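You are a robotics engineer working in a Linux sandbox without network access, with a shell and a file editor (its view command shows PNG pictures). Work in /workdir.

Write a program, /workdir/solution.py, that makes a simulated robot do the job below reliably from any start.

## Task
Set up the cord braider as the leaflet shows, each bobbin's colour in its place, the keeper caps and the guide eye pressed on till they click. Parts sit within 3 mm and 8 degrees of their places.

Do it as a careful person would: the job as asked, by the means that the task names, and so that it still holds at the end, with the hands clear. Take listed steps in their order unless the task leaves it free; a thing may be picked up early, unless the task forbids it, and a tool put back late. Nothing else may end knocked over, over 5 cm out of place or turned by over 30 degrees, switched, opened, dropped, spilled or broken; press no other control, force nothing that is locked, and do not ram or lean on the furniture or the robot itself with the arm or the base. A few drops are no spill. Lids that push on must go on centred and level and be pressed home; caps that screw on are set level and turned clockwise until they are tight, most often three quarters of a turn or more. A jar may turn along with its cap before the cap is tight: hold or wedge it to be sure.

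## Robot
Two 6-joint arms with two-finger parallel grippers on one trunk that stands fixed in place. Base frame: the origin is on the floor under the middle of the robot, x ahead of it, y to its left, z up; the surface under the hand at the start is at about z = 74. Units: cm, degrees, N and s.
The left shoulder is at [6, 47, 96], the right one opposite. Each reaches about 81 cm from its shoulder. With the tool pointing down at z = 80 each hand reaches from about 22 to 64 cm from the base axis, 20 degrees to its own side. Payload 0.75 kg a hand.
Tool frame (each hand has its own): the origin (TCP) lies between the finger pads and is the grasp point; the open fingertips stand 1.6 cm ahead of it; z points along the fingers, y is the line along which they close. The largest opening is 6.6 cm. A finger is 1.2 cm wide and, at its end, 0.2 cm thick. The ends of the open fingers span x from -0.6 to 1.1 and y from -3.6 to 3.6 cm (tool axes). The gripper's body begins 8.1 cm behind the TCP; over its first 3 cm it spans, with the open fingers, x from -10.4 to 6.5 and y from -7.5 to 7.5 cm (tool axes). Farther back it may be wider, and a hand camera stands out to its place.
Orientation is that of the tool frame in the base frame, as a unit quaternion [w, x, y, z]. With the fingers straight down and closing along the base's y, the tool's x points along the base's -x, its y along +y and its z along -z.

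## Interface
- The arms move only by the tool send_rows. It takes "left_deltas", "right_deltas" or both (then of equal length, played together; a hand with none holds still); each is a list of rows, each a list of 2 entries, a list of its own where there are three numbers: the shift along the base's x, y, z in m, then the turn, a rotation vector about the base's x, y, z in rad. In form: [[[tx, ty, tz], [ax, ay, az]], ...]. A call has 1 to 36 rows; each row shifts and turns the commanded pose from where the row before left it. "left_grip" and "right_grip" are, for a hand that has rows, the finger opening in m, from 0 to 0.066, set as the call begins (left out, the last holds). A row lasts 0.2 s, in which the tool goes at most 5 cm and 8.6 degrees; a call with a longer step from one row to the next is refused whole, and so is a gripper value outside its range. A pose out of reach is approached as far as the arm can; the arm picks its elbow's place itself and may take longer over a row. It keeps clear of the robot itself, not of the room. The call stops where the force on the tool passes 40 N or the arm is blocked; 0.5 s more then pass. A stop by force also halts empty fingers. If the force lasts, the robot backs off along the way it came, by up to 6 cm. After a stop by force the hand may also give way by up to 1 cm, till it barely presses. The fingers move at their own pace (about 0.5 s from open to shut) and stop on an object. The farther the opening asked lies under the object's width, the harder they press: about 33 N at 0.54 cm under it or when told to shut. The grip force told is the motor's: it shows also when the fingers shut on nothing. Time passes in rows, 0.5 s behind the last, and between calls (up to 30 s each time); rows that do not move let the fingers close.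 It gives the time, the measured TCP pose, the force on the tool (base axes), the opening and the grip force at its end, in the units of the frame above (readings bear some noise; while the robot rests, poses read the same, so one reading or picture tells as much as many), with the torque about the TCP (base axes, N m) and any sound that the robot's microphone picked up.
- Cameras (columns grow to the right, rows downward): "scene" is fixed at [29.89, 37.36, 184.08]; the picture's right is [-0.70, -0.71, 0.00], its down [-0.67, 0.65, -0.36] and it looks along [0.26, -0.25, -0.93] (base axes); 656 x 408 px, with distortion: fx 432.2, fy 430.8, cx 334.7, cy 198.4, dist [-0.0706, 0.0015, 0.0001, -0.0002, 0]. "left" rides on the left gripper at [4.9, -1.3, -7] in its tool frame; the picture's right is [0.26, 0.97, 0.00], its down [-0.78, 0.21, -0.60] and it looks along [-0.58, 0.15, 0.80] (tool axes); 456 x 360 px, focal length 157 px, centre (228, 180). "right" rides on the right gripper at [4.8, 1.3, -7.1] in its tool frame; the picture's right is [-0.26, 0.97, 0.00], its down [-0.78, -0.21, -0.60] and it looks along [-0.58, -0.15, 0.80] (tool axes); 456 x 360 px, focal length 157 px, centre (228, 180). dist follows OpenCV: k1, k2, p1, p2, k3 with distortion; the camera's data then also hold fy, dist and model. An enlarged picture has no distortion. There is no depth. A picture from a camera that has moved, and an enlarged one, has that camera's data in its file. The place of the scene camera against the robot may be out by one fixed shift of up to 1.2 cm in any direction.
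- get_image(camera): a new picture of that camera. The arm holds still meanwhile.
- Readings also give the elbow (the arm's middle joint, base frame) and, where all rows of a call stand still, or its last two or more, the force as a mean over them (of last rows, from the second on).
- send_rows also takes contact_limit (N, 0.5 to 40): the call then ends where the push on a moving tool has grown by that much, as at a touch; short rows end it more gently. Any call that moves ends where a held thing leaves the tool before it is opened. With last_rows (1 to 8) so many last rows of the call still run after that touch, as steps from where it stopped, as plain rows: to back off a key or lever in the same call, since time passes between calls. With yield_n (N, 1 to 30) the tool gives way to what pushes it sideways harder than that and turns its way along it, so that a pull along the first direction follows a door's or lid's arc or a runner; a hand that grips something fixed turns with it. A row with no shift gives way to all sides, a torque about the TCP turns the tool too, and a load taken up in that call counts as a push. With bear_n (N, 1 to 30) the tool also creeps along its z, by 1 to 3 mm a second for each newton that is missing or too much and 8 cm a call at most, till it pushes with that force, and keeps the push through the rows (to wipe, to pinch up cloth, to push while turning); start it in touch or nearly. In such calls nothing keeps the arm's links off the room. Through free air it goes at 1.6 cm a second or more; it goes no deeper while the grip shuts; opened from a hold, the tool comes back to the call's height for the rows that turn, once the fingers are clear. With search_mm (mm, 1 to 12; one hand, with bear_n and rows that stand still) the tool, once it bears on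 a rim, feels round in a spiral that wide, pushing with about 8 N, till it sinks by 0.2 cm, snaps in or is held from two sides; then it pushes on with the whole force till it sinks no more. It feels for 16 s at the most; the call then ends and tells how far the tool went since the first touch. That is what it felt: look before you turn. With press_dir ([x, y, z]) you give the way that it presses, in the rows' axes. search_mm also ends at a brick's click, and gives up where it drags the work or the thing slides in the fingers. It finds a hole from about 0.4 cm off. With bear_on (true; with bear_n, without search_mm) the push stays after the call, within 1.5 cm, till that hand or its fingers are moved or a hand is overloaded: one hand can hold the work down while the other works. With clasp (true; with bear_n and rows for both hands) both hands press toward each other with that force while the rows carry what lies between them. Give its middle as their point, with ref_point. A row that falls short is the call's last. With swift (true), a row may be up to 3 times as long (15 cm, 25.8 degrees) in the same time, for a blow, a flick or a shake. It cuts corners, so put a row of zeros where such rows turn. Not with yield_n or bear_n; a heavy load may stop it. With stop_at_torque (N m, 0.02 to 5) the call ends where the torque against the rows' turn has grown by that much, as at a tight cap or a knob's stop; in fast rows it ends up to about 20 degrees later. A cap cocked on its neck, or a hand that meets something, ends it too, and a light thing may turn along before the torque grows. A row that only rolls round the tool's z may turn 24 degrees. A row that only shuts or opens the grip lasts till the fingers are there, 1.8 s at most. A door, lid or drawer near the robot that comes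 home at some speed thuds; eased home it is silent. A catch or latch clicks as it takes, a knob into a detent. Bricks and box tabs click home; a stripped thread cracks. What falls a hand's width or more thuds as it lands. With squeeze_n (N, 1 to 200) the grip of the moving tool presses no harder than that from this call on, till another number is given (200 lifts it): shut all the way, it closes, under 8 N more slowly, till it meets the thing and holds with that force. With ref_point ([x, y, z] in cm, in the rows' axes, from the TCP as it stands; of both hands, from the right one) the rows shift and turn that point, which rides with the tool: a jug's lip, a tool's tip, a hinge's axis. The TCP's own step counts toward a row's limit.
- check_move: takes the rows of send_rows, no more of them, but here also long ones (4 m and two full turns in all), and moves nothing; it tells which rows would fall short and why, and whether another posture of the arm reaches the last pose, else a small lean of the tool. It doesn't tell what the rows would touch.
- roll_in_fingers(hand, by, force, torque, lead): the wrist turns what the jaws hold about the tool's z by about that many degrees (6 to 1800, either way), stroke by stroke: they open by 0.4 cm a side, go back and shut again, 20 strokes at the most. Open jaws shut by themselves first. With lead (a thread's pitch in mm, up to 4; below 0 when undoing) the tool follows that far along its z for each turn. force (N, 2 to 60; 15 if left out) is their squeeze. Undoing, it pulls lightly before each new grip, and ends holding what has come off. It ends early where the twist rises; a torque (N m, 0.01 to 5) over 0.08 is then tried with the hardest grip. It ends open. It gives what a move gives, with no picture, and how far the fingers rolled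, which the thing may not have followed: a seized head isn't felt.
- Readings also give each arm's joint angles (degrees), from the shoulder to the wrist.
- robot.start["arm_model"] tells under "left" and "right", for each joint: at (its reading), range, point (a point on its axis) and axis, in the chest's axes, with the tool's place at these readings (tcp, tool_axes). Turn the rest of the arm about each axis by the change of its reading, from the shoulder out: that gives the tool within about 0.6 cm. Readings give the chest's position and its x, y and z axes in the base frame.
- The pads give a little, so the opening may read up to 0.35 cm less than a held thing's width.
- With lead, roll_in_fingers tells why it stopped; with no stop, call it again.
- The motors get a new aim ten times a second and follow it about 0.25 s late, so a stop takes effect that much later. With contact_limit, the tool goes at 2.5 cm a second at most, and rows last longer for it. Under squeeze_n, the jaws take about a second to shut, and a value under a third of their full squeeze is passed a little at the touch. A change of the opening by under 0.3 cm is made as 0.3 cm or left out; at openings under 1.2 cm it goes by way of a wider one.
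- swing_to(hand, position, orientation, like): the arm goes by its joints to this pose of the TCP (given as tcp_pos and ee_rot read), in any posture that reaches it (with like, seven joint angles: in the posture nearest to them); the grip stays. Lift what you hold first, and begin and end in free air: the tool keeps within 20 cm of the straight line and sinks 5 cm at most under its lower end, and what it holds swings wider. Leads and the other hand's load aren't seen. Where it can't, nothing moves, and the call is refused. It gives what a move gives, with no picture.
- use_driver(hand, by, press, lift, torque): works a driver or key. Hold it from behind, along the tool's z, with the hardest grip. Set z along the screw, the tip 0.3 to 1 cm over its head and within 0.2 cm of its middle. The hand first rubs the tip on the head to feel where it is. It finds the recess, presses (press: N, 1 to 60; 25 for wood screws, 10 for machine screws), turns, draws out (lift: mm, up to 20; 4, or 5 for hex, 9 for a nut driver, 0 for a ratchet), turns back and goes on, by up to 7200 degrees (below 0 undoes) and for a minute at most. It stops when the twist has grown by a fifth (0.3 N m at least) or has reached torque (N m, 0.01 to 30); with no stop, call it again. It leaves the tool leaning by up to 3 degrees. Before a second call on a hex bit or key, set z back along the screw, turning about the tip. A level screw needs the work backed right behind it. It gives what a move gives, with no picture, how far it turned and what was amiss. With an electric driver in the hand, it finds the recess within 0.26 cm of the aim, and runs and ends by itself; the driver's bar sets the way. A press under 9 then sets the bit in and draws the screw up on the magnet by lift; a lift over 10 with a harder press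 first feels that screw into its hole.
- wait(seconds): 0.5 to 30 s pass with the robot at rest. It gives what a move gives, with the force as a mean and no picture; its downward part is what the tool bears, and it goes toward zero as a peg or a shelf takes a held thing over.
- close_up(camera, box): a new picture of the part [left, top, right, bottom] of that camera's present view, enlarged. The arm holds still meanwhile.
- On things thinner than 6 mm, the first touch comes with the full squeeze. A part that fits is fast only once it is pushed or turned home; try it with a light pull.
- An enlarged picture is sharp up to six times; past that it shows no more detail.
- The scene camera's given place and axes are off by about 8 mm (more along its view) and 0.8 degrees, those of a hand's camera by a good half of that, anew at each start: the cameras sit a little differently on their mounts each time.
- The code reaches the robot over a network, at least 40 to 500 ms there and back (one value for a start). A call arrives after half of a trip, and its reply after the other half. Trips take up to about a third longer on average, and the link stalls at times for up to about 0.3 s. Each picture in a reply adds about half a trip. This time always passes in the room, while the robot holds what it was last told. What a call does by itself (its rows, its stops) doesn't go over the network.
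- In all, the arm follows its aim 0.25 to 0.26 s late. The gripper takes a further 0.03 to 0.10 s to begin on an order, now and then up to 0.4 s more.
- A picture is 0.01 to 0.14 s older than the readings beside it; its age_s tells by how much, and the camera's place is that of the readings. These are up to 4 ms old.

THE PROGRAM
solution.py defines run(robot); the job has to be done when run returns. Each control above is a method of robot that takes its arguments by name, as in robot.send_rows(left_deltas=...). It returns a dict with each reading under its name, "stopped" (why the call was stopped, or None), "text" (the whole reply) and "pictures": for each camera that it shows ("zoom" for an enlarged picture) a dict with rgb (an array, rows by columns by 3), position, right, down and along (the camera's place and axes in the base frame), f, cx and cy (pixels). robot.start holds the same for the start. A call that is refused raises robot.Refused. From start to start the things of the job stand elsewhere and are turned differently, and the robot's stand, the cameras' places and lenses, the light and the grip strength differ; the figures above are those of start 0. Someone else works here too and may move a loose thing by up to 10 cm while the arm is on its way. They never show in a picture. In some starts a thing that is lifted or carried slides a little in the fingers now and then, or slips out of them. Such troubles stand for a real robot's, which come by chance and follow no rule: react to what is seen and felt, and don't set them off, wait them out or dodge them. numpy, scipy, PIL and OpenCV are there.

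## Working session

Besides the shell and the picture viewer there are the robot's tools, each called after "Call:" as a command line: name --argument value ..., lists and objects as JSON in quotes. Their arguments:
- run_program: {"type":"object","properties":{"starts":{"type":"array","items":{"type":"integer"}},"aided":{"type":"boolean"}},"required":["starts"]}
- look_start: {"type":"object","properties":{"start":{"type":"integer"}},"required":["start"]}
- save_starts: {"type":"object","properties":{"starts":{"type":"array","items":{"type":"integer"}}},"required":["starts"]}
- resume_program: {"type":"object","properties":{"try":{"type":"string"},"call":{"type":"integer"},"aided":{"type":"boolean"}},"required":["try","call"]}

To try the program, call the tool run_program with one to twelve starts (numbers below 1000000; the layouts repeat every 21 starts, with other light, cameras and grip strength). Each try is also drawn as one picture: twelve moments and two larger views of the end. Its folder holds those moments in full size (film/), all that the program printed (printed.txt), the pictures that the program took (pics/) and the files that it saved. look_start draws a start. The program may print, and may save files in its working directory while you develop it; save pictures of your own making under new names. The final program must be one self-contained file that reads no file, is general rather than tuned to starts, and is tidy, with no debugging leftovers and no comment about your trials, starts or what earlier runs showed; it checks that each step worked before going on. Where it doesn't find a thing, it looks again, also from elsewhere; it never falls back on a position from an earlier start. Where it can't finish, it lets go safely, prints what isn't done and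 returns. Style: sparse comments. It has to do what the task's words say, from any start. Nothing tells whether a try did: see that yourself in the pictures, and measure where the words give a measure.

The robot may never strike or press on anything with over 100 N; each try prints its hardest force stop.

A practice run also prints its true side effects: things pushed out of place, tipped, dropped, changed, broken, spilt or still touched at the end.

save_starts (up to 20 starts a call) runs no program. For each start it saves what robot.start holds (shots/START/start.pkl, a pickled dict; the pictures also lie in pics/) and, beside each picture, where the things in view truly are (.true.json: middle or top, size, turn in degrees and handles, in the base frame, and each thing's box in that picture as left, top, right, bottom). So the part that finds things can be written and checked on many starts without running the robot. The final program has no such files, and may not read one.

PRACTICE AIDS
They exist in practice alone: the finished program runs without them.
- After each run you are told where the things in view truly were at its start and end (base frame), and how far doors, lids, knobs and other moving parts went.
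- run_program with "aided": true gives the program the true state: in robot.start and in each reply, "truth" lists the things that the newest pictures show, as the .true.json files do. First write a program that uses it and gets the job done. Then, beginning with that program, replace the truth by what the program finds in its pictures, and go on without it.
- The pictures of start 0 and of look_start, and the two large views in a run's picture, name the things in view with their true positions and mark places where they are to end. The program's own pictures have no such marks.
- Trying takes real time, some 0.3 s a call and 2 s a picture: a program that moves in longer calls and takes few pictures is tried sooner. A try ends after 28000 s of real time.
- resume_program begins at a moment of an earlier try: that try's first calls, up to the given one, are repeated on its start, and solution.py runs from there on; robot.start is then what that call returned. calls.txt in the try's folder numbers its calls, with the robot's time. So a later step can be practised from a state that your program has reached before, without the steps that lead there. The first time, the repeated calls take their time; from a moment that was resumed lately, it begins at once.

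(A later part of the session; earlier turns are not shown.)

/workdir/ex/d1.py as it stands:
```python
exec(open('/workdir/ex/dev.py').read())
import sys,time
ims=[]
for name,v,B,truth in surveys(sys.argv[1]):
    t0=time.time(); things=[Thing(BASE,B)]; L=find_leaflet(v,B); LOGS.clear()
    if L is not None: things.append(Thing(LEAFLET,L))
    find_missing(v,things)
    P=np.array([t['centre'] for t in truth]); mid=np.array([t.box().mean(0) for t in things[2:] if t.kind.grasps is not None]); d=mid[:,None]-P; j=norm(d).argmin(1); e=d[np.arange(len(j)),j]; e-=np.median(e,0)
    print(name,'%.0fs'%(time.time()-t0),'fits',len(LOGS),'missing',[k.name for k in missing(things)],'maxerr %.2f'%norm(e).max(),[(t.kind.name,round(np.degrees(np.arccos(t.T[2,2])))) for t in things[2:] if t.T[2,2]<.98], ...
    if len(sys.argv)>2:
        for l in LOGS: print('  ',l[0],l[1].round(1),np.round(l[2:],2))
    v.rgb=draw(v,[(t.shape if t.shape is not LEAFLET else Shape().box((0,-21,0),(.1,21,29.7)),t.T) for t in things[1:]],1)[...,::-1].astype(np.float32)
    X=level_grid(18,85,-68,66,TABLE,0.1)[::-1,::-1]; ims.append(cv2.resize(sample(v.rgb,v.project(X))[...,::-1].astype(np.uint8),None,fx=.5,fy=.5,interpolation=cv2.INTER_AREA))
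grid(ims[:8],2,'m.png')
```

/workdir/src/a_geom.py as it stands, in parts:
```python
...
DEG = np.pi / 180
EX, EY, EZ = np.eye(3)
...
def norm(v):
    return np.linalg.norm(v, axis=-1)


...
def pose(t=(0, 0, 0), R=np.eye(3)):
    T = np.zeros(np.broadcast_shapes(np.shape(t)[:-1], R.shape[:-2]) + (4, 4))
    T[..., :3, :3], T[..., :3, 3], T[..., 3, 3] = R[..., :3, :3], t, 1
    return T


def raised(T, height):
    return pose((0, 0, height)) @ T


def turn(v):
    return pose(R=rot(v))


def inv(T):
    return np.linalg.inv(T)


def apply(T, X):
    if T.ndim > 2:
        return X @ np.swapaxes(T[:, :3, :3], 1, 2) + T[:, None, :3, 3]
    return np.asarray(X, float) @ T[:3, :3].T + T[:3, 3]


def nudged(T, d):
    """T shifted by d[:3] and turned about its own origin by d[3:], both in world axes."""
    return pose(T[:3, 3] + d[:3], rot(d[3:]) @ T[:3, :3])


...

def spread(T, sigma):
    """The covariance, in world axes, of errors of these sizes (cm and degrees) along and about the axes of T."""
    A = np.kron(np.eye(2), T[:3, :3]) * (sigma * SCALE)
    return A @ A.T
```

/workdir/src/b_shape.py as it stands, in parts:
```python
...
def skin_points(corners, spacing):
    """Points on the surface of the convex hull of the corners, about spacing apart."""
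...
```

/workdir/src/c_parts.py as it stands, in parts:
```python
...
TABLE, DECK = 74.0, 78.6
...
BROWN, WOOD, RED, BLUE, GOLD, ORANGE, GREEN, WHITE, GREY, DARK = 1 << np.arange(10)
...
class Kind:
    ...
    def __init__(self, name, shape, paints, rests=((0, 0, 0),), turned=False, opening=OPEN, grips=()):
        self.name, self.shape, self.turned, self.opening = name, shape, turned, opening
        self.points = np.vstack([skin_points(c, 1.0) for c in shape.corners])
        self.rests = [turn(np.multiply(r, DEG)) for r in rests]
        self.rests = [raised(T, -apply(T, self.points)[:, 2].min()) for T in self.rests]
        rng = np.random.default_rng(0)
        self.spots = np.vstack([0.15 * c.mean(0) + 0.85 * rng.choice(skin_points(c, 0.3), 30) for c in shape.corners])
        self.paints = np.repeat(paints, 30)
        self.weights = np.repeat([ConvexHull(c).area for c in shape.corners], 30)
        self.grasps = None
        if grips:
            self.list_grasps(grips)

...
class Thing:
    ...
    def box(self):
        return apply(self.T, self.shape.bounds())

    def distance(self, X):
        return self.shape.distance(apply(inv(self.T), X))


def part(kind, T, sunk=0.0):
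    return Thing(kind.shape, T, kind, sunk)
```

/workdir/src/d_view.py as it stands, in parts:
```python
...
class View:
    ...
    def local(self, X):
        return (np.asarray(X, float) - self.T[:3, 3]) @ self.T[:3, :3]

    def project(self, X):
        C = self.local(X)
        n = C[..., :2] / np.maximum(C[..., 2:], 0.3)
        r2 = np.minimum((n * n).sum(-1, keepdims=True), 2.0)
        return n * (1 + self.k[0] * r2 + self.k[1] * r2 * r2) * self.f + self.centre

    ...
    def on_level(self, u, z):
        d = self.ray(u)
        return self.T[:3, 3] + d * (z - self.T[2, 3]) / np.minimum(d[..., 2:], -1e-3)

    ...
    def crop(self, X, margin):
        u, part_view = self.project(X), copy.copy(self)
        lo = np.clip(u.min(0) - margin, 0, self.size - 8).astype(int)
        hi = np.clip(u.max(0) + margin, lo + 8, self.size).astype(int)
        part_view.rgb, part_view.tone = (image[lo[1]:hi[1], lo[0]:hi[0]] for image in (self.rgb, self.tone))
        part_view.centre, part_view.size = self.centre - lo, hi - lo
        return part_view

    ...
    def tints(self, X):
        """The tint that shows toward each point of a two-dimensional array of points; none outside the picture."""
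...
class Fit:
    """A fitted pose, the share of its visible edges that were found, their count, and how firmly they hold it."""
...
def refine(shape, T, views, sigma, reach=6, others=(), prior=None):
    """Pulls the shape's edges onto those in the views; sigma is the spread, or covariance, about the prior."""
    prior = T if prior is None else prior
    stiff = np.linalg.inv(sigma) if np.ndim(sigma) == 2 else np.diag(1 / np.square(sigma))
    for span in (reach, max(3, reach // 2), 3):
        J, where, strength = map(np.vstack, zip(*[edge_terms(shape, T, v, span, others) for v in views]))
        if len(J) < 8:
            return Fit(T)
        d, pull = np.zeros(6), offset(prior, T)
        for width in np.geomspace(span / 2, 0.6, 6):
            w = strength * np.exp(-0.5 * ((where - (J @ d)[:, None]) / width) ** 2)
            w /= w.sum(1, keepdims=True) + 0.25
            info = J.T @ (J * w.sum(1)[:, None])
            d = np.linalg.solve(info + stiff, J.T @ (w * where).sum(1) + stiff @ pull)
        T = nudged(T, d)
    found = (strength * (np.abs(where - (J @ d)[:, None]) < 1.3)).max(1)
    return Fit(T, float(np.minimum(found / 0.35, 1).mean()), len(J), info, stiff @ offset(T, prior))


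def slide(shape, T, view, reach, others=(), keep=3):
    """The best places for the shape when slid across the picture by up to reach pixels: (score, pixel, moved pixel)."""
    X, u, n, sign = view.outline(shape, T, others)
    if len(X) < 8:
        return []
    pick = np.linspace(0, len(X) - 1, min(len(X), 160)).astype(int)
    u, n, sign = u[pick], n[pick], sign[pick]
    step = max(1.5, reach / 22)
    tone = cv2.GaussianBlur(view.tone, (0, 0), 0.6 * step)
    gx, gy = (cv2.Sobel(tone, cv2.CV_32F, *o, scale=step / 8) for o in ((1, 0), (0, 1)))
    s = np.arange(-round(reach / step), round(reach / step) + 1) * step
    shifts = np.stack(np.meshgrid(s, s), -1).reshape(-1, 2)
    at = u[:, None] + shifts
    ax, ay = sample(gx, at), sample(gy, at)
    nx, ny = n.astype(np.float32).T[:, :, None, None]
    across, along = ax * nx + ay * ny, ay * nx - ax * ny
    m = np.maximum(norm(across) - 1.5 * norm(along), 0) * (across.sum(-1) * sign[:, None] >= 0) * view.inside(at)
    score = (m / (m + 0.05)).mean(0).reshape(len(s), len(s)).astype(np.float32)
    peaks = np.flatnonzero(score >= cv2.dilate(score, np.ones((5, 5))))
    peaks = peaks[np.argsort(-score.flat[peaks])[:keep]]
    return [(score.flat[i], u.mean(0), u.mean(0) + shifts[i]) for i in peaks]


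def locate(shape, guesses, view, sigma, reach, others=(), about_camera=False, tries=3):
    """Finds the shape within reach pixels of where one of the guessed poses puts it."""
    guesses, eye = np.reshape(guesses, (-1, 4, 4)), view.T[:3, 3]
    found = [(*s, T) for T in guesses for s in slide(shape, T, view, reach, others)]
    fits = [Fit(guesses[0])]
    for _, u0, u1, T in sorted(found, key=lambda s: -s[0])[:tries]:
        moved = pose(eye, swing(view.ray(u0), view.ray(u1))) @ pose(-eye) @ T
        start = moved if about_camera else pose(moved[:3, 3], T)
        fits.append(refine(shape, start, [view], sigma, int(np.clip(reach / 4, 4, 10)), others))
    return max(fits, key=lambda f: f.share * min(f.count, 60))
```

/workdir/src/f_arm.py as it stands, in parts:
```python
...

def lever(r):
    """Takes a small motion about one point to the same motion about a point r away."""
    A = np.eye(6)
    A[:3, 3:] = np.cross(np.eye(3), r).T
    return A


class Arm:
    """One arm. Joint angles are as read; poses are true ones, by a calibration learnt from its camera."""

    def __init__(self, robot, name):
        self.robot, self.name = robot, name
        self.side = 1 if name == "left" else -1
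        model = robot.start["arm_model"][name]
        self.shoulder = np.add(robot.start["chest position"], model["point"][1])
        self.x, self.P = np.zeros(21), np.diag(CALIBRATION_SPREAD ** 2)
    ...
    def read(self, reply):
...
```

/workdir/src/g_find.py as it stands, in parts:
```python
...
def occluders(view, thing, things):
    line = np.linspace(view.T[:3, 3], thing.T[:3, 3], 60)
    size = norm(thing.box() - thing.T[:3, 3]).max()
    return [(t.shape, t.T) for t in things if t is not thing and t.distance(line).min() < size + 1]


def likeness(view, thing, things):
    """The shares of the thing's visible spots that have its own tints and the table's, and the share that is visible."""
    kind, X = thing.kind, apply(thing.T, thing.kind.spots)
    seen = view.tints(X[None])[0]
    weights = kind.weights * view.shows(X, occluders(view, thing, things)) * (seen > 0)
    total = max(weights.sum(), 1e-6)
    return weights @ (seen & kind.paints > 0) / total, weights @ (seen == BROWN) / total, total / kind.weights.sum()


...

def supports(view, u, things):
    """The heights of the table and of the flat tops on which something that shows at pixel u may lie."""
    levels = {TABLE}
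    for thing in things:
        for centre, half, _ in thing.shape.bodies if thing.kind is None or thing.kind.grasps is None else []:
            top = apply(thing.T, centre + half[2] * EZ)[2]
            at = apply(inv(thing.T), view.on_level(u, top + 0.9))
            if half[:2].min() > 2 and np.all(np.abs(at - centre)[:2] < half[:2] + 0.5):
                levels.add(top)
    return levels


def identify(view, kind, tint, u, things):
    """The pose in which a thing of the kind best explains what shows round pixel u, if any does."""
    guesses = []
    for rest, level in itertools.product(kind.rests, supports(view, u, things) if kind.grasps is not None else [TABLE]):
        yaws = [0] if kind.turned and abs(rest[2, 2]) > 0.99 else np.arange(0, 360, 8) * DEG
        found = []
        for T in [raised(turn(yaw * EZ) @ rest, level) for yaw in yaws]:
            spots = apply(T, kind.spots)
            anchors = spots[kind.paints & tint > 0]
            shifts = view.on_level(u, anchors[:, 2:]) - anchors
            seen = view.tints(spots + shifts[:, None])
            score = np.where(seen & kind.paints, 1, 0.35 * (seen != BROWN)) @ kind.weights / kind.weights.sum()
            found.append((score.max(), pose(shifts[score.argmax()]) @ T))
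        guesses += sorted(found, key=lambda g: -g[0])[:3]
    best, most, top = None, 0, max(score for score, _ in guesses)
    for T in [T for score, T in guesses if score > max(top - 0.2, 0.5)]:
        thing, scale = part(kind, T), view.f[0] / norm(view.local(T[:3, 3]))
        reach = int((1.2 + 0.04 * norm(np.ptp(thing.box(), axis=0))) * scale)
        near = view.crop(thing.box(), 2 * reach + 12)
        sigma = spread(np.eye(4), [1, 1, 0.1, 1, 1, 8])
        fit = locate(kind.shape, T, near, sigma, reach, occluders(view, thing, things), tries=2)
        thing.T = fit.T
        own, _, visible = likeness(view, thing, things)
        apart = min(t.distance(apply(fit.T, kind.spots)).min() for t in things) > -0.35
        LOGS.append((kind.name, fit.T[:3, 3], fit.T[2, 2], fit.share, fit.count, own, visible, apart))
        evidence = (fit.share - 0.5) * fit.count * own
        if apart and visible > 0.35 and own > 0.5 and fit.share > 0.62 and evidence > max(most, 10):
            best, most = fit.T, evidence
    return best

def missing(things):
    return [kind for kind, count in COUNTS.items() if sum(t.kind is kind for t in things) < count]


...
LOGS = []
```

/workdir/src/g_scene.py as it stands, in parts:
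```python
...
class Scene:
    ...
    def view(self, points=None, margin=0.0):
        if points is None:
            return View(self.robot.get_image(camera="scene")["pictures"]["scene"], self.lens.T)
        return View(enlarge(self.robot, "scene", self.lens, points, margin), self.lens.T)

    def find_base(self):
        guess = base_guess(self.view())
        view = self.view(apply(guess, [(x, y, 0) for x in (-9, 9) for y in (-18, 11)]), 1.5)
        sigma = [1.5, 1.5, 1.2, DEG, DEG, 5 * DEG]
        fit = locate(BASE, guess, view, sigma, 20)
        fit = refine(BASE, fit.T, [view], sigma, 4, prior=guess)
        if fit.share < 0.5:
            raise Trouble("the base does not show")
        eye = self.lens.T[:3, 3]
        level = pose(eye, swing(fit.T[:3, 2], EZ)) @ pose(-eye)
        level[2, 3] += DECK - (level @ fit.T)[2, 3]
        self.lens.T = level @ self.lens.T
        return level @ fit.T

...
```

```bash
cd /workdir; python - <<'E'
import re
s=open('src/c_parts.py').read()
old=s[s.index("        rng = np.random.default_rng(0)\n"):s.index("        self.grasps = None\n")]
new='''        areas = [ConvexHull(c).area for c in shape.corners]
        spots = [0.15 * c.mean(0) + 0.85 * skin_points(c, np.sqrt(area / 30)) for c, area in zip(shape.corners, areas)]
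        counts = [len(s) for s in spots]
        self.spots, self.paints = np.vstack(spots), np.repeat(paints, counts)
        self.weights = np.repeat(np.divide(areas, counts), counts) / sum(areas)
        self.size = norm(np.ptp(self.points, axis=0))
'''
s=s.replace(old,new)
open('src/c_parts.py','w').write(s)

s=open('src/d_view.py').read()
old=s[s.index("def locate("):]
new='''def locate(shape, guesses, view, sigma, reach, others=(), tries=3):
    """Finds the shape within reach pixels of where one of the guessed poses puts it."""
    guesses = np.reshape(guesses, (-1, 4, 4))
    found = [(*s, T) for T in guesses for s in slide(shape, T, view, reach, others)]
    fits = [Fit(guesses[0])]
    for _, point, pixel, T in sorted(found, key=lambda s: -s[0])[:tries]:
        for _ in range(2):
            X = apply(T, point)
            G = (view.project(X + 0.01 * np.eye(3)) - view.project(X)).T * 100 @ lever(X - T[:3, 3])[:3]
            T = nudged(T, sigma @ G.T @ np.linalg.solve(G @ sigma @ G.T + np.eye(2), pixel - view.project(X)))
        fits.append(refine(shape, T, [view], sigma, int(np.clip(reach / 4, 4, 10)), others))
    return max(fits, key=lambda f: f.share * min(f.count, 60))

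'''
s=s.replace(old,new)
s=s.replace("""    return [(score.flat[i], u.mean(0), u.mean(0) + shifts[i]) for i in peaks]""","""    return [(score.flat[i], apply(inv(T), X.mean(0)), view.project(X.mean(0)) + shifts[i]) for i in peaks]""")
s=s.replace("(score, pixel, moved pixel)","(score, its point, pixel)")
s=s.replace("sigma is the spread, or covariance, about the prior.","sigma is the covariance about the prior.")
s=s.replace("    stiff = np.linalg.inv(sigma) if np.ndim(sigma) == 2 else np.diag(1 / np.square(sigma))\n","    stiff = np.linalg.inv(sigma)\n")
open('src/d_view.py','w').write(s)

s=open('src/f_arm.py').read()
lv=s[s.index("def lever("):s.index("class Arm:")]
s=s.replace(lv,'')
open('src/f_arm.py','w').write(s)
s=open('src/a_geom.py').read()
s=s.replace("def spread(T, sigma):",lv+"def spread(sigma, T=np.eye(4)):")
open('src/a_geom.py','w').write(s)

s=open('src/g_scene.py').read()
s=s.replace("sigma = [1.5, 1.5, 1.2, DEG, DEG, 5 * DEG]","sigma = spread([1.5, 1.5, 1.2, 1, 1, 5])")
open('src/g_scene.py','w').write(s)

s=open('src/g_find.py').read()
old=s[s.index("def supports("):s.index("def missing(")]
new='''def supports(view, u, things):
    """The heights of the table and of the flat tops on which something that shows at pixel u may lie."""
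    levels = {TABLE}
    for thing in things:
        for centre, half, _ in thing.shape.bodies if thing.kind is None or thing.kind.grasps is None else []:
            top = apply(thing.T, centre + half[2] * EZ)[2]
            if half[:2].min() > 2 and abs(thing.distance(view.on_level(u, top + 0.9) - 0.9 * EZ)) < 0.3:
                levels.add(top)
    return levels


def candidates(view, kind, tint, u, rest):
    """For each heading, the pose near pixel u in which the kind's tints agree best with the picture, and how well."""
    yaws = [0] if kind.turned and abs(rest[2, 2]) > 0.99 else np.arange(0, 2 * np.pi, min(1.2 / kind.size, 0.3))
    for T in [turn(yaw * EZ) @ rest for yaw in yaws]:
        spots = apply(T, kind.spots)
        anchors = spots[kind.paints & tint > 0]
        shifts = view.on_level(u, anchors[:, 2:]) - anchors
        seen = view.tints(spots + shifts[:, None])
        score = np.where(seen & kind.paints, 1, 0.35 * (seen != BROWN)) @ kind.weights
        yield score.max(), pose(shifts[score.argmax()]) @ T


def identify(view, kind, tint, u, things):
    """The pose in which a thing of the kind best explains what shows round pixel u, if any does."""
    levels = [TABLE] if kind.grasps is None else supports(view, u, things)
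    groups = [sorted(candidates(view, kind, tint, u, raised(rest, level)), key=lambda c: -c[0])[:14]
              for rest in kind.rests for level in levels]
    best, most, least = None, 0, max(0.5, max(group[0][0] for group in groups) - 0.2)
    for guesses in filter(None, ([T for score, T in group if score > least] for group in groups)):
        thing = part(kind, guesses[0])
        reach = int((1.2 + 0.05 * kind.size) * view.f[0] / norm(view.local(thing.T[:3, 3])))
        near = view.crop(np.vstack([part(kind, T).box() for T in guesses]), 2 * reach + 12)
        sigma, others = spread([1, 1, 0.1, 1, 1, 8]), occluders(view, thing, things)
        fit = locate(kind.shape, guesses, near, sigma, reach, others, min(len(guesses) + 1, 4))
        thing.T = fit.T
        own, _, visible = likeness(view, thing, things)
        apart = min(t.distance(apply(fit.T, kind.spots)).min() for t in things) > -0.35
        LOGS.append((kind.name, fit.T[:3, 3], fit.T[2, 2], fit.share, fit.count, own, visible, apart))
        evidence = (fit.share - 0.55) * np.sqrt(fit.count) * own
        if apart and visible > 0.35 and own > 0.5 and fit.share > 0.62 and evidence > max(most, 1):
            best, most = fit.T, evidence
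    return best


'''
s=s.replace(old,new)
s=s.replace("total / kind.weights.sum()","total")
open('src/g_find.py','w').write(s)
E
time python ex/d1.py '*'
```

```text
015_start15 13s fits 60 missing [] maxerr 0.58 []
016_start21 18s fits 68 missing ['carrier'] maxerr 0.60 [('keeper cap', 179), ('keeper cap', 179)]
016_start25 10s fits 42 missing [] maxerr 0.40 [('keeper cap', 179), ('keeper cap', 178)]
016_start30 13s fits 63 missing [] maxerr 0.45 [('carrier', 101)]
016_start31 11s fits 115 missing [] maxerr 0.22 [('carrier', 99), ('guide eye', 90)]
016_start33 32s fits 112 missing ['carrier'] maxerr 4.70 [('carrier', 99)]
016_start35 9s fits 46 missing [] maxerr 26.08 [('blue bobbin', 90)]
016_start39 8s fits 38 missing [] maxerr 31.22 [('blue bobbin', 90), ('keeper cap', 178)]
016_start49 10s fits 40 missing ['keeper cap'] maxerr 0.43 []
016_start53 12s fits 101 missing ['keeper cap'] maxerr 0.72 []
016_start69 8s fits 39 missing ['keeper cap'] maxerr 0.19 []
real	2m28.352s
user	2m28.279s
sys	0m2.752s
```

```bash
cd /workdir; python ex/d1.py '016_start[23][159]' v | grep -E "start|cap|blue|  carrier \[" | cut -c1-130; python ex/d1.py '016_start33' v | grep -E "start|  carrier" | cut -c1-130
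```

```text
016_start21 20s fits 68 missing ['carrier'] maxerr 0.60 [('keeper cap', 179), ('keeper cap', 179)]
   blue bobbin [55.4 -8.5 74. ] [  1.     0.93 360.     0.84   1.     1.  ]
   keeper cap [ 35.  -14.6  74.9] [  0.     0.54 220.     0.97   1.     1.  ]
   keeper cap [ 34.9 -15.3  75.2] [ -1.     0.73 179.     1.     1.     1.  ]
   keeper cap [ 38.6 -17.3  74.9] [ -0.01   0.53 220.     0.97   1.     1.  ]
   keeper cap [ 39.3 -17.5  75.2] [ -1.     0.73 180.     1.     1.     1.  ]
   keeper cap [ 45.4 -16.9  74. ] [  1.     0.91 198.     1.     1.     1.  ]
   keeper cap [ 45.4 -16.1  74.9] [ -0.     0.57 219.     0.97   1.     1.  ]
   keeper cap [ 45.3 -16.9  75.2] [ -1.     0.78 180.     1.     1.     1.  ]
   keeper cap [ 59.4 -26.8  74. ] [  1.    0.9 199.    1.    1.    1. ]
   keeper cap [ 59.7 -27.2  74.9] [ -0.01   0.49 186.     1.     1.     1.  ]
   keeper cap [ 59.4 -26.8  75.2] [ -1.     0.81 180.     1.     1.     1.  ]
   carrier [ 47.  -58.5  74. ] [  1.    0.2 373.    0.6   1.    1. ]
   carrier [ 44.6 -62.   74.2] [  0.65   0.31 382.     0.43   1.     1.  ]
   carrier [ 46.5 -65.8  76. ] [ -0.16   0.22 398.     0.46   1.     1.  ]
   carrier [ 45.8 -58.5  74. ] [  1.    0.2 369.    1.    1.    1. ]
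   carrier [ 46.5 -65.5  74.2] [  0.66   0.33 384.     0.74   1.     1.  ]
   carrier [ 46.5 -65.8  76. ] [ -0.15   0.26 398.     0.49   1.     1.  ]
   carrier [ 77.7 -58.3  74. ] [  1.     0.13 365.     1.     1.     1.  ]
   carrier [ 85.7 -65.   74.2] [  0.65   0.42 381.     0.79   1.     1.  ]
   carrier [ 75.5 -63.1  76. ] [ -0.17   0.24 351.     0.74   1.     1.  ]
   carrier [56.3 30.9 74. ] [  1.     0.89 381.     0.94   1.     1.  ]
   carrier [57.3 32.  74.2] [  0.67   0.38 338.     0.86   0.9    1.  ]
   carrier [57.6 31.8 76. ] [ -0.18   0.35 329.     0.67   0.63   0.  ]
   carrier [35.3 13.9 74. ] [  1.     0.84 423.     0.75   1.     1.  ]
   carrier [37.  13.8 74.2] [  0.66   0.36 376.     0.65   1.     1.  ]
   carrier [63.7 27.4 74. ] [  1.     0.8  280.     0.97   0.73   1.  ]
   carrier [65.2 27.6 74.2] [  0.66   0.44 240.     0.96   0.58   0.  ]
   carrier [64.6 26.1 76. ] [-0.17  0.55 41.    1.    0.07  0.  ]
   carrier [35.  31.6 74. ] [  1.     0.4  391.     0.57   1.     1.  ]
   carrier [35.6 33.2 74.2] [  0.66   0.43 366.     0.73   1.     1.  ]
   carrier [35.3 33.2 76. ] [ -0.15   0.61 473.     0.88   1.     1.  ]
   carrier [ 82.3 -58.3  74. ] [  1.    0.3 366.    0.3   1.    1. ]
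   carrier [ 75.4 -63.7  74.2] [  0.67   0.19 383.     1.     1.     1.  ]
   carrier [ 72.8 -58.8  76. ] [ -0.19   0.16 361.     1.     1.     1.  ]
   carrier [58.  13.6 74. ] [  1.     0.51 106.     1.     0.22   0.  ]
   carrier [57.8 13.6 75. ] [  1.     0.49 122.     1.     0.28   0.  ]
   carrier [57.4 14.2 76.8] [  1.     0.39 208.     0.69   0.45   0.  ]
   carrier [57.3 13.7 78.6] [  1.     0.25 382.     0.52   0.99   1.  ]
   carrier [60.3 15.6 74.2] [ 0.66  0.53 69.    1.    0.11  0.  ]
   carrier [59.3 14.  75.2] [ 0.65  0.48 78.    1.    0.18  0.  ]
   carrier [56.7 10.8 77. ] [  0.67   0.3  257.     0.69   0.48   0.  ]
   carrier [59.  14.8 78.8] [  0.67   0.26 364.     0.53   0.99   1.  ]
   carrier [59.4 15.2 76. ] [-0.17  0.    0.    0.    0.    0.  ]
   carrier [60.7 12.7 77. ] [-0.17  0.    0.    0.    0.    0.  ]
   carrier [58.8 12.7 78.8] [ -0.2    0.56 126.     0.41   0.25   0.  ]
   carrier [58.4 15.5 80.6] [ -0.15   0.31 321.     0.52   0.87   1.  ]
   carrier [ 47.  -58.5  74. ] [  1.    0.2 374.    0.6   1.    1. ]
   carrier [ 48.8 -65.7  74.2] [  0.67   0.26 380.     0.63   1.     1.  ]
   carrier [ 46.5 -66.6  76. ] [ -0.15   0.25 394.     0.59   1.     1.  ]
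   carrier [ 46.  -65.4  74.2] [  0.67   0.35 379.     0.67   1.     1.  ]
   carrier [ 46.7 -64.1  76. ] [ -0.18   0.4  362.     0.69   1.     1.  ]
   carrier [ 61.5 -65.2  74.2] [  0.66   0.36 388.     0.54   1.     1.  ]
   carrier [ 59.2 -64.1  76. ] [ -0.16   0.4  362.     0.52   1.     1.  ]
   carrier [ 61.5 -65.2  74.2] [  0.65   0.36 389.     0.54   1.     1.  ]
   carrier [ 61.1 -64.   76. ] [ -0.17   0.39 360.     0.51   1.     1.  ]
016_start25 10s fits 42 missing [] maxerr 0.40 [('keeper cap', 179), ('keeper cap', 178)]
   blue bobbin [ 32.8 -15.4  74.1] [  1.     0.94 355.     0.82   1.     1.  ]
   keeper cap [ 37.6 -21.3  74.9] [ -0.01   0.49 219.     1.     1.     1.  ]
   keeper cap [ 38.3 -21.4  75.2] [ -1.     0.74 180.     1.     1.     1.  ]
   keeper cap [ 37.1 -25.7  74.9] [ -0.01   0.52 218.     1.     1.     1.  ]
   keeper cap [ 37.9 -25.8  75.2] [ -1.     0.75 180.     1.     1.     1.  ]
   keeper cap [ 41.1 -49.5  74. ] [  1.     0.89 199.     1.     1.     1.  ]
   keeper cap [ 40.7 -48.8  74.9] [ -0.01   0.58 217.     0.97   1.     1.  ]
   keeper cap [ 41.1 -49.5  75.2] [ -1.     0.76 181.     1.     1.     1.  ]
   keeper cap [ 41.3 -38.8  74. ] [  1.     0.91 199.     1.     1.     1.  ]
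   keeper cap [ 40.6 -38.4  74.9] [ -0.01   0.55 217.     1.     1.     1.  ]
   keeper cap [ 41.3 -38.7  75.2] [ -1.     0.76 180.     1.     1.     1.  ]
   carrier [24.   6.8 74. ] [  1.     0.89 382.     0.95   1.     1.  ]
   carrier [24.7  8.  74.3] [  0.68   0.33 375.     0.77   1.     1.  ]
   carrier [25.6  6.4 76. ] [ -0.19   0.24 370.     0.74   1.     1.  ]
   carrier [66.1 34.7 74. ] [  1.     0.86 368.     0.94   1.     1.  ]
   carrier [67.3 35.5 74.2] [  0.68   0.45 355.     0.84   0.96   1.  ]
   carrier [65.  33.6 76. ] [ -0.21   0.66 345.     0.95   1.     1.  ]
   carrier [35.5 41.2 74. ] [  1.     0.85 370.     0.82   1.     1.  ]
   carrier [36.1 42.6 74.2] [  0.66   0.41 377.     0.82   1.     1.  ]
   carrier [34.9 39.8 76. ] [ -0.23   0.47 342.     0.87   1.     1.  ]
   carrier [31.3  3.5 73.9] [  1.     0.87 381.     0.92   1.     1.  ]
   carrier [30.1  2.3 74.2] [  0.68   0.35 394.     0.74   1.     1.  ]
   carrier [31.3  3.7 76. ] [ -0.11   0.31 370.     0.18   0.84   0.  ]
016_start31 10s fits 115 missing [] maxerr 0.22 [('carrier', 99), ('guide eye', 90)]
   blue bobbin [ 78.  -67.8  74. ] [  1.     0.47 374.     0.98   1.     1.  ]
   blue bobbin [ 82.2 -67.1  75.9] [  0.02   0.52 415.     0.6    1.     1.  ]
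   blue bobbin [ 62.4 -55.6  74. ] [  1.     0.92 371.     0.86   1.     1.  ]
   blue bobbin [ 61.1 -53.5  75.9] [ -0.02   0.54 374.     0.78   1.     1.  ]
   keeper cap [ 31.5 -50.3  74. ] [  1.     0.91 199.     1.     1.     1.  ]
   keeper cap [ 31.6 -50.7  74.9] [ -0.02   0.63 187.     0.97   1.     1.  ]
   keeper cap [ 31.4 -50.3  75.2] [ -1.     0.81 180.     1.     1.     1.  ]
   keeper cap [ 36.3 -49.9  74. ] [  1.     0.91 199.     1.     1.     1.  ]
   keeper cap [ 36.5 -50.3  74.9] [ -0.02   0.64 187.     1.     1.     1.  ]
   keeper cap [ 36.3 -49.9  75.2] [ -1.     0.81 180.     1.     1.     1.  ]
   keeper cap [ 48.1 -39.7  74. ] [  1.     0.89 199.     1.     1.     1.  ]
   keeper cap [ 48.3 -40.1  74.9] [ -0.02   0.6  184.     1.     1.     1.  ]
   keeper cap [ 48.  -39.7  75.1] [ -1.     0.81 180.     1.     1.     1.  ]
   keeper cap [ 50.1 -35.   74. ] [  1.     0.92 199.     1.     1.     1.  ]
   keeper cap [ 49.9 -34.2  74.9] [ -0.01   0.64 216.     1.     1.     1.  ]
   keeper cap [ 50.1 -34.9  75.2] [ -1.     0.82 180.     1.     1.     1.  ]
   carrier [61.8 30.6 74. ] [  1.     0.82 384.     0.83   1.     1.  ]
   carrier [62.9 31.5 74.2] [  0.66   0.46 379.     0.78   1.     1.  ]
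   carrier [61.7 32.2 76. ] [ -0.17   0.35 403.     0.76   0.9    1.  ]
   carrier [46.8  8.  74. ] [  1.     0.86 385.     0.79   1.     1.  ]
   carrier [48.1  7.2 74.2] [  0.66   0.41 367.     0.64   1.     1.  ]
   carrier [48.1  7.9 76. ] [ -0.18   0.35 444.     0.57   0.87   0.  ]
   carrier [34.9 23.6 74. ] [  1.     0.38 365.     0.2    1.     1.  ]
   carrier [34.5 23.5 74.2] [  0.63   0.55 396.     0.87   1.     1.  ]
   carrier [34.3 23.1 76. ] [ -0.16   0.69 364.     0.92   1.     1.  ]
   carrier [28.9 -4.9 74. ] [  1.     0.88 412.     0.62   1.     1.  ]
   carrier [28.5 -2.4 74.2] [  0.66   0.46 388.     0.46   1.     1.  ]
   carrier [29.6 -3.5 76. ] [ -0.18   0.26 366.     0.25   1.     1.  ]
016_start35 9s fits 46 missing [] maxerr 26.08 [('blue bobbin', 90)]
   blue bobbin [ 79.7 -62.3  74. ] [  1.     0.4  374.     0.96   1.     1.  ]
   blue bobbin [ 81.7 -59.6  75.8] [  0.01   0.64 450.     0.99   1.     1.  ]
   keeper cap [ 50.7 -44.8  74. ] [  1.     0.84 199.     1.     1.     1.  ]
   keeper cap [ 49.9 -45.   74.9] [ -0.     0.51 218.     1.     1.     1.  ]
   keeper cap [ 64.8 -17.6  74. ] [  1.    0.9 198.    1.    1.    1. ]
   keeper cap [ 64.1 -17.8  74.9] [ -0.02   0.65 216.     1.     1.     1.  ]
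   keeper cap [ 64.8 -17.6  75.2] [ -1.     0.83 179.     1.     1.     1.  ]
   keeper cap [ 37.5 -18.5  74. ] [  1.     0.85 199.     1.     1.     1.  ]
   keeper cap [ 36.7 -18.4  74.9] [ -0.02   0.5  220.     1.     1.     1.  ]
   keeper cap [ 37.4 -18.5  75.2] [ -1.     0.84 180.     1.     1.     1.  ]
   keeper cap [ 47.7 -55.9  74. ] [  1.     0.88 200.     1.     1.     1.  ]
   keeper cap [ 47.1 -55.3  74.9] [ -0.01   0.55 218.     0.97   1.     1.  ]
   keeper cap [ 47.6 -55.9  75.2] [ -1.     0.83 180.     1.     1.     1.  ]
   carrier [ 38.4 -66.8  74. ] [  1.     0.28 377.     0.63   1.     1.  ]
   carrier [ 38.3 -66.2  74.2] [  0.67   0.38 388.     0.52   1.     1.  ]
   carrier [ 36.2 -77.1  76. ] [ -0.15   0.38 432.     0.69   0.87   1.  ]
   carrier [29.3 41.  74. ] [  1.     0.88 379.     0.86   1.     1.  ]
   carrier [29.7 42.4 74.2] [  0.64   0.47 383.     0.78   1.     1.  ]
   carrier [28.7 39.6 76. ] [ -0.16   0.4  349.     0.75   1.     1.  ]
   carrier [36.3 11.1 74. ] [  1.     0.88 381.     0.93   1.     1.  ]
   carrier [36.7 12.5 74.2] [  0.67   0.43 378.     0.76   1.     1.  ]
   carrier [35.   9.3 76. ] [ -0.16   0.39 358.     0.8    1.     1.  ]
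   carrier [66.   7.1 74. ] [  1.     0.86 380.     0.95   1.     1.  ]
   carrier [67.4  7.7 74.2] [  0.65   0.46 383.     0.76   1.     1.  ]
   carrier [64.9  6.3 76. ] [ -0.16   0.46 312.     0.82   0.94   1.  ]
   carrier [34.9 28.5 74. ] [  1.     0.87 378.     0.89   1.     1.  ]
   carrier [35.4 29.9 74.2] [  0.66   0.46 380.     0.76   1.     1.  ]
   carrier [34.2 27.6 76. ] [ -0.17   0.44 317.     0.58   0.94   1.  ]
016_start39 8s fits 38 missing [] maxerr 31.22 [('blue bobbin', 90), ('keeper cap', 178)]
   blue bobbin [ 79.3 -67.8  74. ] [  1.     0.46 371.     1.     1.     1.  ]
   blue bobbin [ 78.3 -72.8  75.9] [  0.01   0.68 449.     1.     1.     1.  ]
   keeper cap [ 61.1 -31.8  74. ] [  1.     0.94 199.     1.     1.     1.  ]
   keeper cap [ 60.5 -31.3  74.9] [ -0.01   0.61 218.     1.     1.     1.  ]
   keeper cap [ 61.1 -31.8  75.2] [ -1.     0.86 180.     1.     1.     1.  ]
   keeper cap [ 71.9 -35.8  74. ] [  1.     0.88 199.     1.     1.     1.  ]
   keeper cap [ 71.1 -35.8  74.9] [ -0.01   0.57 216.     1.     1.     1.  ]
   keeper cap [ 71.9 -35.8  75.2] [ -1.     0.79 180.     1.     1.     1.  ]
   keeper cap [ 59.4 -22.7  74. ] [  1.     0.91 199.     1.     1.     1.  ]
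   keeper cap [ 58.6 -22.5  74.9] [ -0.01   0.57 218.     1.     1.     1.  ]
   keeper cap [ 59.4 -22.7  75.2] [ -1.     0.83 179.     1.     1.     1.  ]
   keeper cap [ 43.2 -39.7  74.9] [ -0.01   0.52 218.     0.97   1.     1.  ]
   keeper cap [ 43.9 -39.5  75.2] [ -1.     0.81 180.     1.     1.     1.  ]
   carrier [30.  11.6 74. ] [  1.     0.85 382.     0.92   1.     1.  ]
   carrier [30.9 12.8 74.2] [  0.66   0.36 380.     0.75   1.     1.  ]
   carrier [28.9  9.6 76. ] [ -0.17   0.28 356.     0.76   1.     1.  ]
   carrier [31.3 27.1 74. ] [  1.     0.84 382.     0.88   1.     1.  ]
   carrier [31.9 28.4 74.2] [  0.66   0.37 382.     0.77   1.     1.  ]
   carrier [30.8 25.9 76. ] [ -0.18   0.31 354.     0.71   1.     1.  ]
   carrier [33.4  3.8 74. ] [  1.     0.88 380.     0.92   1.     1.  ]
   carrier [34.4  4.9 74.3] [  0.67   0.34 375.     0.75   1.     1.  ]
   carrier [32.7  3.  76. ] [ -0.18   0.25 357.     0.6    1.     1.  ]
   carrier [41.4 34.6 74. ] [  1.     0.85 378.     0.8    1.     1.  ]
   carrier [42.4 35.8 74.2] [  0.64   0.39 384.     0.76   1.     1.  ]
   carrier [40.8 33.3 76. ] [ -0.18   0.34 349.     0.76   1.     1.  ]
016_start33 33s fits 112 missing ['carrier'] maxerr 4.70 [('carrier', 99)]
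   carrier holder [45.9 50.9 73.9] [  1.     0.93 414.     1.     1.     1.  ]
   carrier [30.5 25.9 74. ] [  1.     0.88 367.     0.9    1.     1.  ]
   carrier [30.8 27.4 74.2] [  0.65   0.46 384.     0.79   1.     1.  ]
   carrier [30.2 24.4 76. ] [ -0.18   0.68 345.     0.92   1.     1.  ]
   carrier [33.6 36.6 74. ] [  1.     0.87 373.     0.91   1.     1.  ]
   carrier [33.9 38.  74.2] [  0.67   0.41 420.     0.88   1.     1.  ]
   carrier [33.4 35.  76. ] [ -0.17   0.69 343.     0.95   1.     1.  ]
   carrier [52.3 52.3 74.2] [  0.63   0.6  345.     0.75   0.93   1.  ]
   carrier [53.8 51.5 76. ] [ -0.18   0.44 125.     0.44   0.17   0.  ]
   carrier [54.8 26.5 74. ] [  1.     0.3  104.     1.     0.22   0.  ]
   carrier [52.9 24.8 75. ] [  1.     0.21 121.     1.     0.28   0.  ]
   carrier [52.6 24.5 76.8] [  1.     0.22 205.     0.71   0.49   0.  ]
   carrier [51.6 21.  78.6] [  1.     0.2  365.     0.39   0.99   1.  ]
   carrier [53.1 31.3 74.2] [ 0.66  0.65 72.    1.    0.11  0.  ]
   carrier [52.7 30.4 75.2] [ 0.67  0.57 97.    1.    0.19  0.  ]
   carrier [53.8 24.3 77. ] [  0.69   0.43 263.     0.63   0.49   0.  ]
   carrier [49.6 17.4 78.8] [  0.63   0.42 490.     0.62   0.96   1.  ]
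   carrier [51.8 28.3 76. ] [-0.17  0.    0.    0.    0.    0.  ]
   carrier [51.4 27.5 77. ] [-0.17  0.    0.    0.    0.    0.  ]
   carrier [53.9 25.4 78.8] [ -0.17   0.53 137.     0.26   0.28   0.  ]
   carrier [51.8 21.3 80.6] [ -0.23   0.3  317.     0.52   0.89   0.  ]
   carrier [47.  30.5 74. ] [  1.     0.41 105.     0.79   0.22   0.  ]
   carrier [44.1 25.  78.6] [  1.     0.24 364.     0.52   0.99   1.  ]
   carrier [45.8 28.6 74.3] [ 0.66  0.65 71.    1.    0.14  0.  ]
   carrier [44.5 21.9 78.8] [  0.64   0.44 485.     0.45   0.98   1.  ]
   carrier [47.4 32.7 76. ] [ -0.16   0.7  160.     0.97   0.41   1.  ]
   carrier [46.  28.7 80.6] [ -0.18   0.46 275.     0.56   0.93   1.  ]
   carrier [41.4 21.4 74. ] [  1.     0.38 175.     0.7    0.32   0.  ]
   carrier [41.8 20.8 75. ] [  1.     0.33 162.     0.81   0.33   0.  ]
   carrier [40.2 19.4 76.8] [  1.     0.3  302.     0.35   0.81   1.  ]
   carrier [38.8 19.5 77.6] [  1.     0.32 366.     0.14   1.     1.  ]
   carrier [38.7 18.9 78.6] [  1.     0.27 364.     0.17   1.     1.  ]
   carrier [42.  26.3 74.2] [ 0.66  0.61 93.    0.7   0.16  0.  ]
   carrier [41.7 25.5 75.2] [  0.67   0.63 183.     0.7    0.28   0.  ]
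   carrier [41.4 24.2 77. ] [  0.66   0.45 338.     0.56   0.61   0.  ]
   carrier [41.2 23.5 77.9] [  0.66   0.44 368.     0.5    0.79   0.  ]
   carrier [41.  22.8 78.9] [  0.66   0.44 384.     0.54   0.99   1.  ]
   carrier [50.4 23.9 76. ] [-0.17  0.    0.    0.    0.    0.  ]
   carrier [49.8 22.8 77. ] [-0.17  0.    0.    0.    0.    0.  ]
   carrier [49.2 20.7 78.7] [ -0.2    0.45 169.     0.46   0.23   0.  ]
   carrier [47.7 16.6 79.6] [ -0.19   0.34 214.     0.5    0.52   0.  ]
   carrier [39.7 16.5 80.6] [ -0.18   0.37 341.     0.22   1.     1.  ]
   carrier [45.7 18.5 74. ] [  1.     0.33 106.     1.     0.22   0.  ]
   carrier [46.1 17.6 75. ] [  1.     0.39 122.     1.     0.27   0.  ]
   carrier [45.5 16.  76.8] [  1.     0.27 208.     0.61   0.49   0.  ]
   carrier [46.  16.1 78.6] [  1.     0.23 365.     0.48   0.99   1.  ]
   carrier [44.3 16.3 74.2] [ 0.65  0.52 66.    1.    0.1   0.  ]
   carrier [47.3 17.8 75.2] [ 0.66  0.49 94.    1.    0.18  0.  ]
   carrier [44.1 17.7 77. ] [  0.66   0.34 255.     0.68   0.48   0.  ]
   carrier [42.6 16.6 78.8] [  0.64   0.3  416.     0.53   0.98   1.  ]
   carrier [44.8 21.4 76. ] [-0.17  0.    0.    0.    0.    0.  ]
   carrier [44.6 20.7 77. ] [-0.17  0.    0.    0.    0.    0.  ]
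   carrier [48.1 17.2 78.8] [ -0.17   0.41 137.     0.36   0.28   0.  ]
   carrier [44.5 19.4 80.6] [ -0.19   0.31 336.     0.55   0.97   1.  ]
   carrier [46.2 28.7 74. ] [  1.     0.37 105.     1.     0.22   0.  ]
   carrier [45.7 27.8 75. ] [  1.     0.4  121.     1.     0.29   0.  ]
   carrier [44.5 24.8 76.8] [  1.     0.27 206.     0.72   0.47   0.  ]
   carrier [46.9 24.9 78.6] [  1.     0.29 363.     0.29   0.99   1.  ]
   carrier [46.2 31.1 74.2] [ 0.66  0.42 72.    1.    0.11  0.  ]
   carrier [45.8 27.4 75.2] [ 0.65  0.45 98.    1.    0.18  0.  ]
   carrier [45.2 23.6 77. ] [  0.65   0.38 258.     0.42   0.48   0.  ]
   carrier [44.5 21.9 78.8] [  0.64   0.44 481.     0.44   0.98   1.  ]
   carrier [45.1 30.5 76. ] [-0.17  0.    0.    0.    0.    0.  ]
   carrier [44.8 29.7 77. ] [-0.17  0.    0.    0.    0.    0.  ]
   carrier [46.1 25.2 78.8] [ -0.18   0.49 134.     0.31   0.26   0.  ]
   carrier [51.8 20.1 80.6] [ -0.19   0.31 340.     0.51   0.97   1.  ]
   carrier [54.7 18.4 74. ] [  1.     0.31 105.     1.     0.22   0.  ]
   carrier [54.3 17.6 75. ] [  1.     0.27 121.     1.     0.29   0.  ]
   carrier [50.4 15.9 76.8] [  1.     0.27 197.     0.71   0.41   0.  ]
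   carrier [49.7 14.6 78.6] [  1.     0.23 263.     0.56   0.6    0.  ]
   carrier [54.6 18.9 74.2] [ 0.66  0.68 71.    1.    0.11  0.  ]
   carrier [53.5 19.9 75.2] [ 0.66  0.63 59.    1.    0.1   0.  ]
   carrier [53.4 17.6 77. ] [  0.65   0.38 263.     0.68   0.48   0.  ]
   carrier [50.1 17.  78.8] [  0.64   0.38 442.     0.52   0.98   1.  ]
   carrier [54.6 16.7 76. ] [-0.17  0.    0.    0.    0.    0.  ]
   carrier [46.2 22.5 77. ] [-0.17  0.    0.    0.    0.    0.  ]
   carrier [53.6 16.9 78.8] [ -0.19   0.47 143.     0.48   0.25   0.  ]
   carrier [52.5 13.5 80.6] [ -0.17   0.44 319.     0.68   0.62   1.  ]
```

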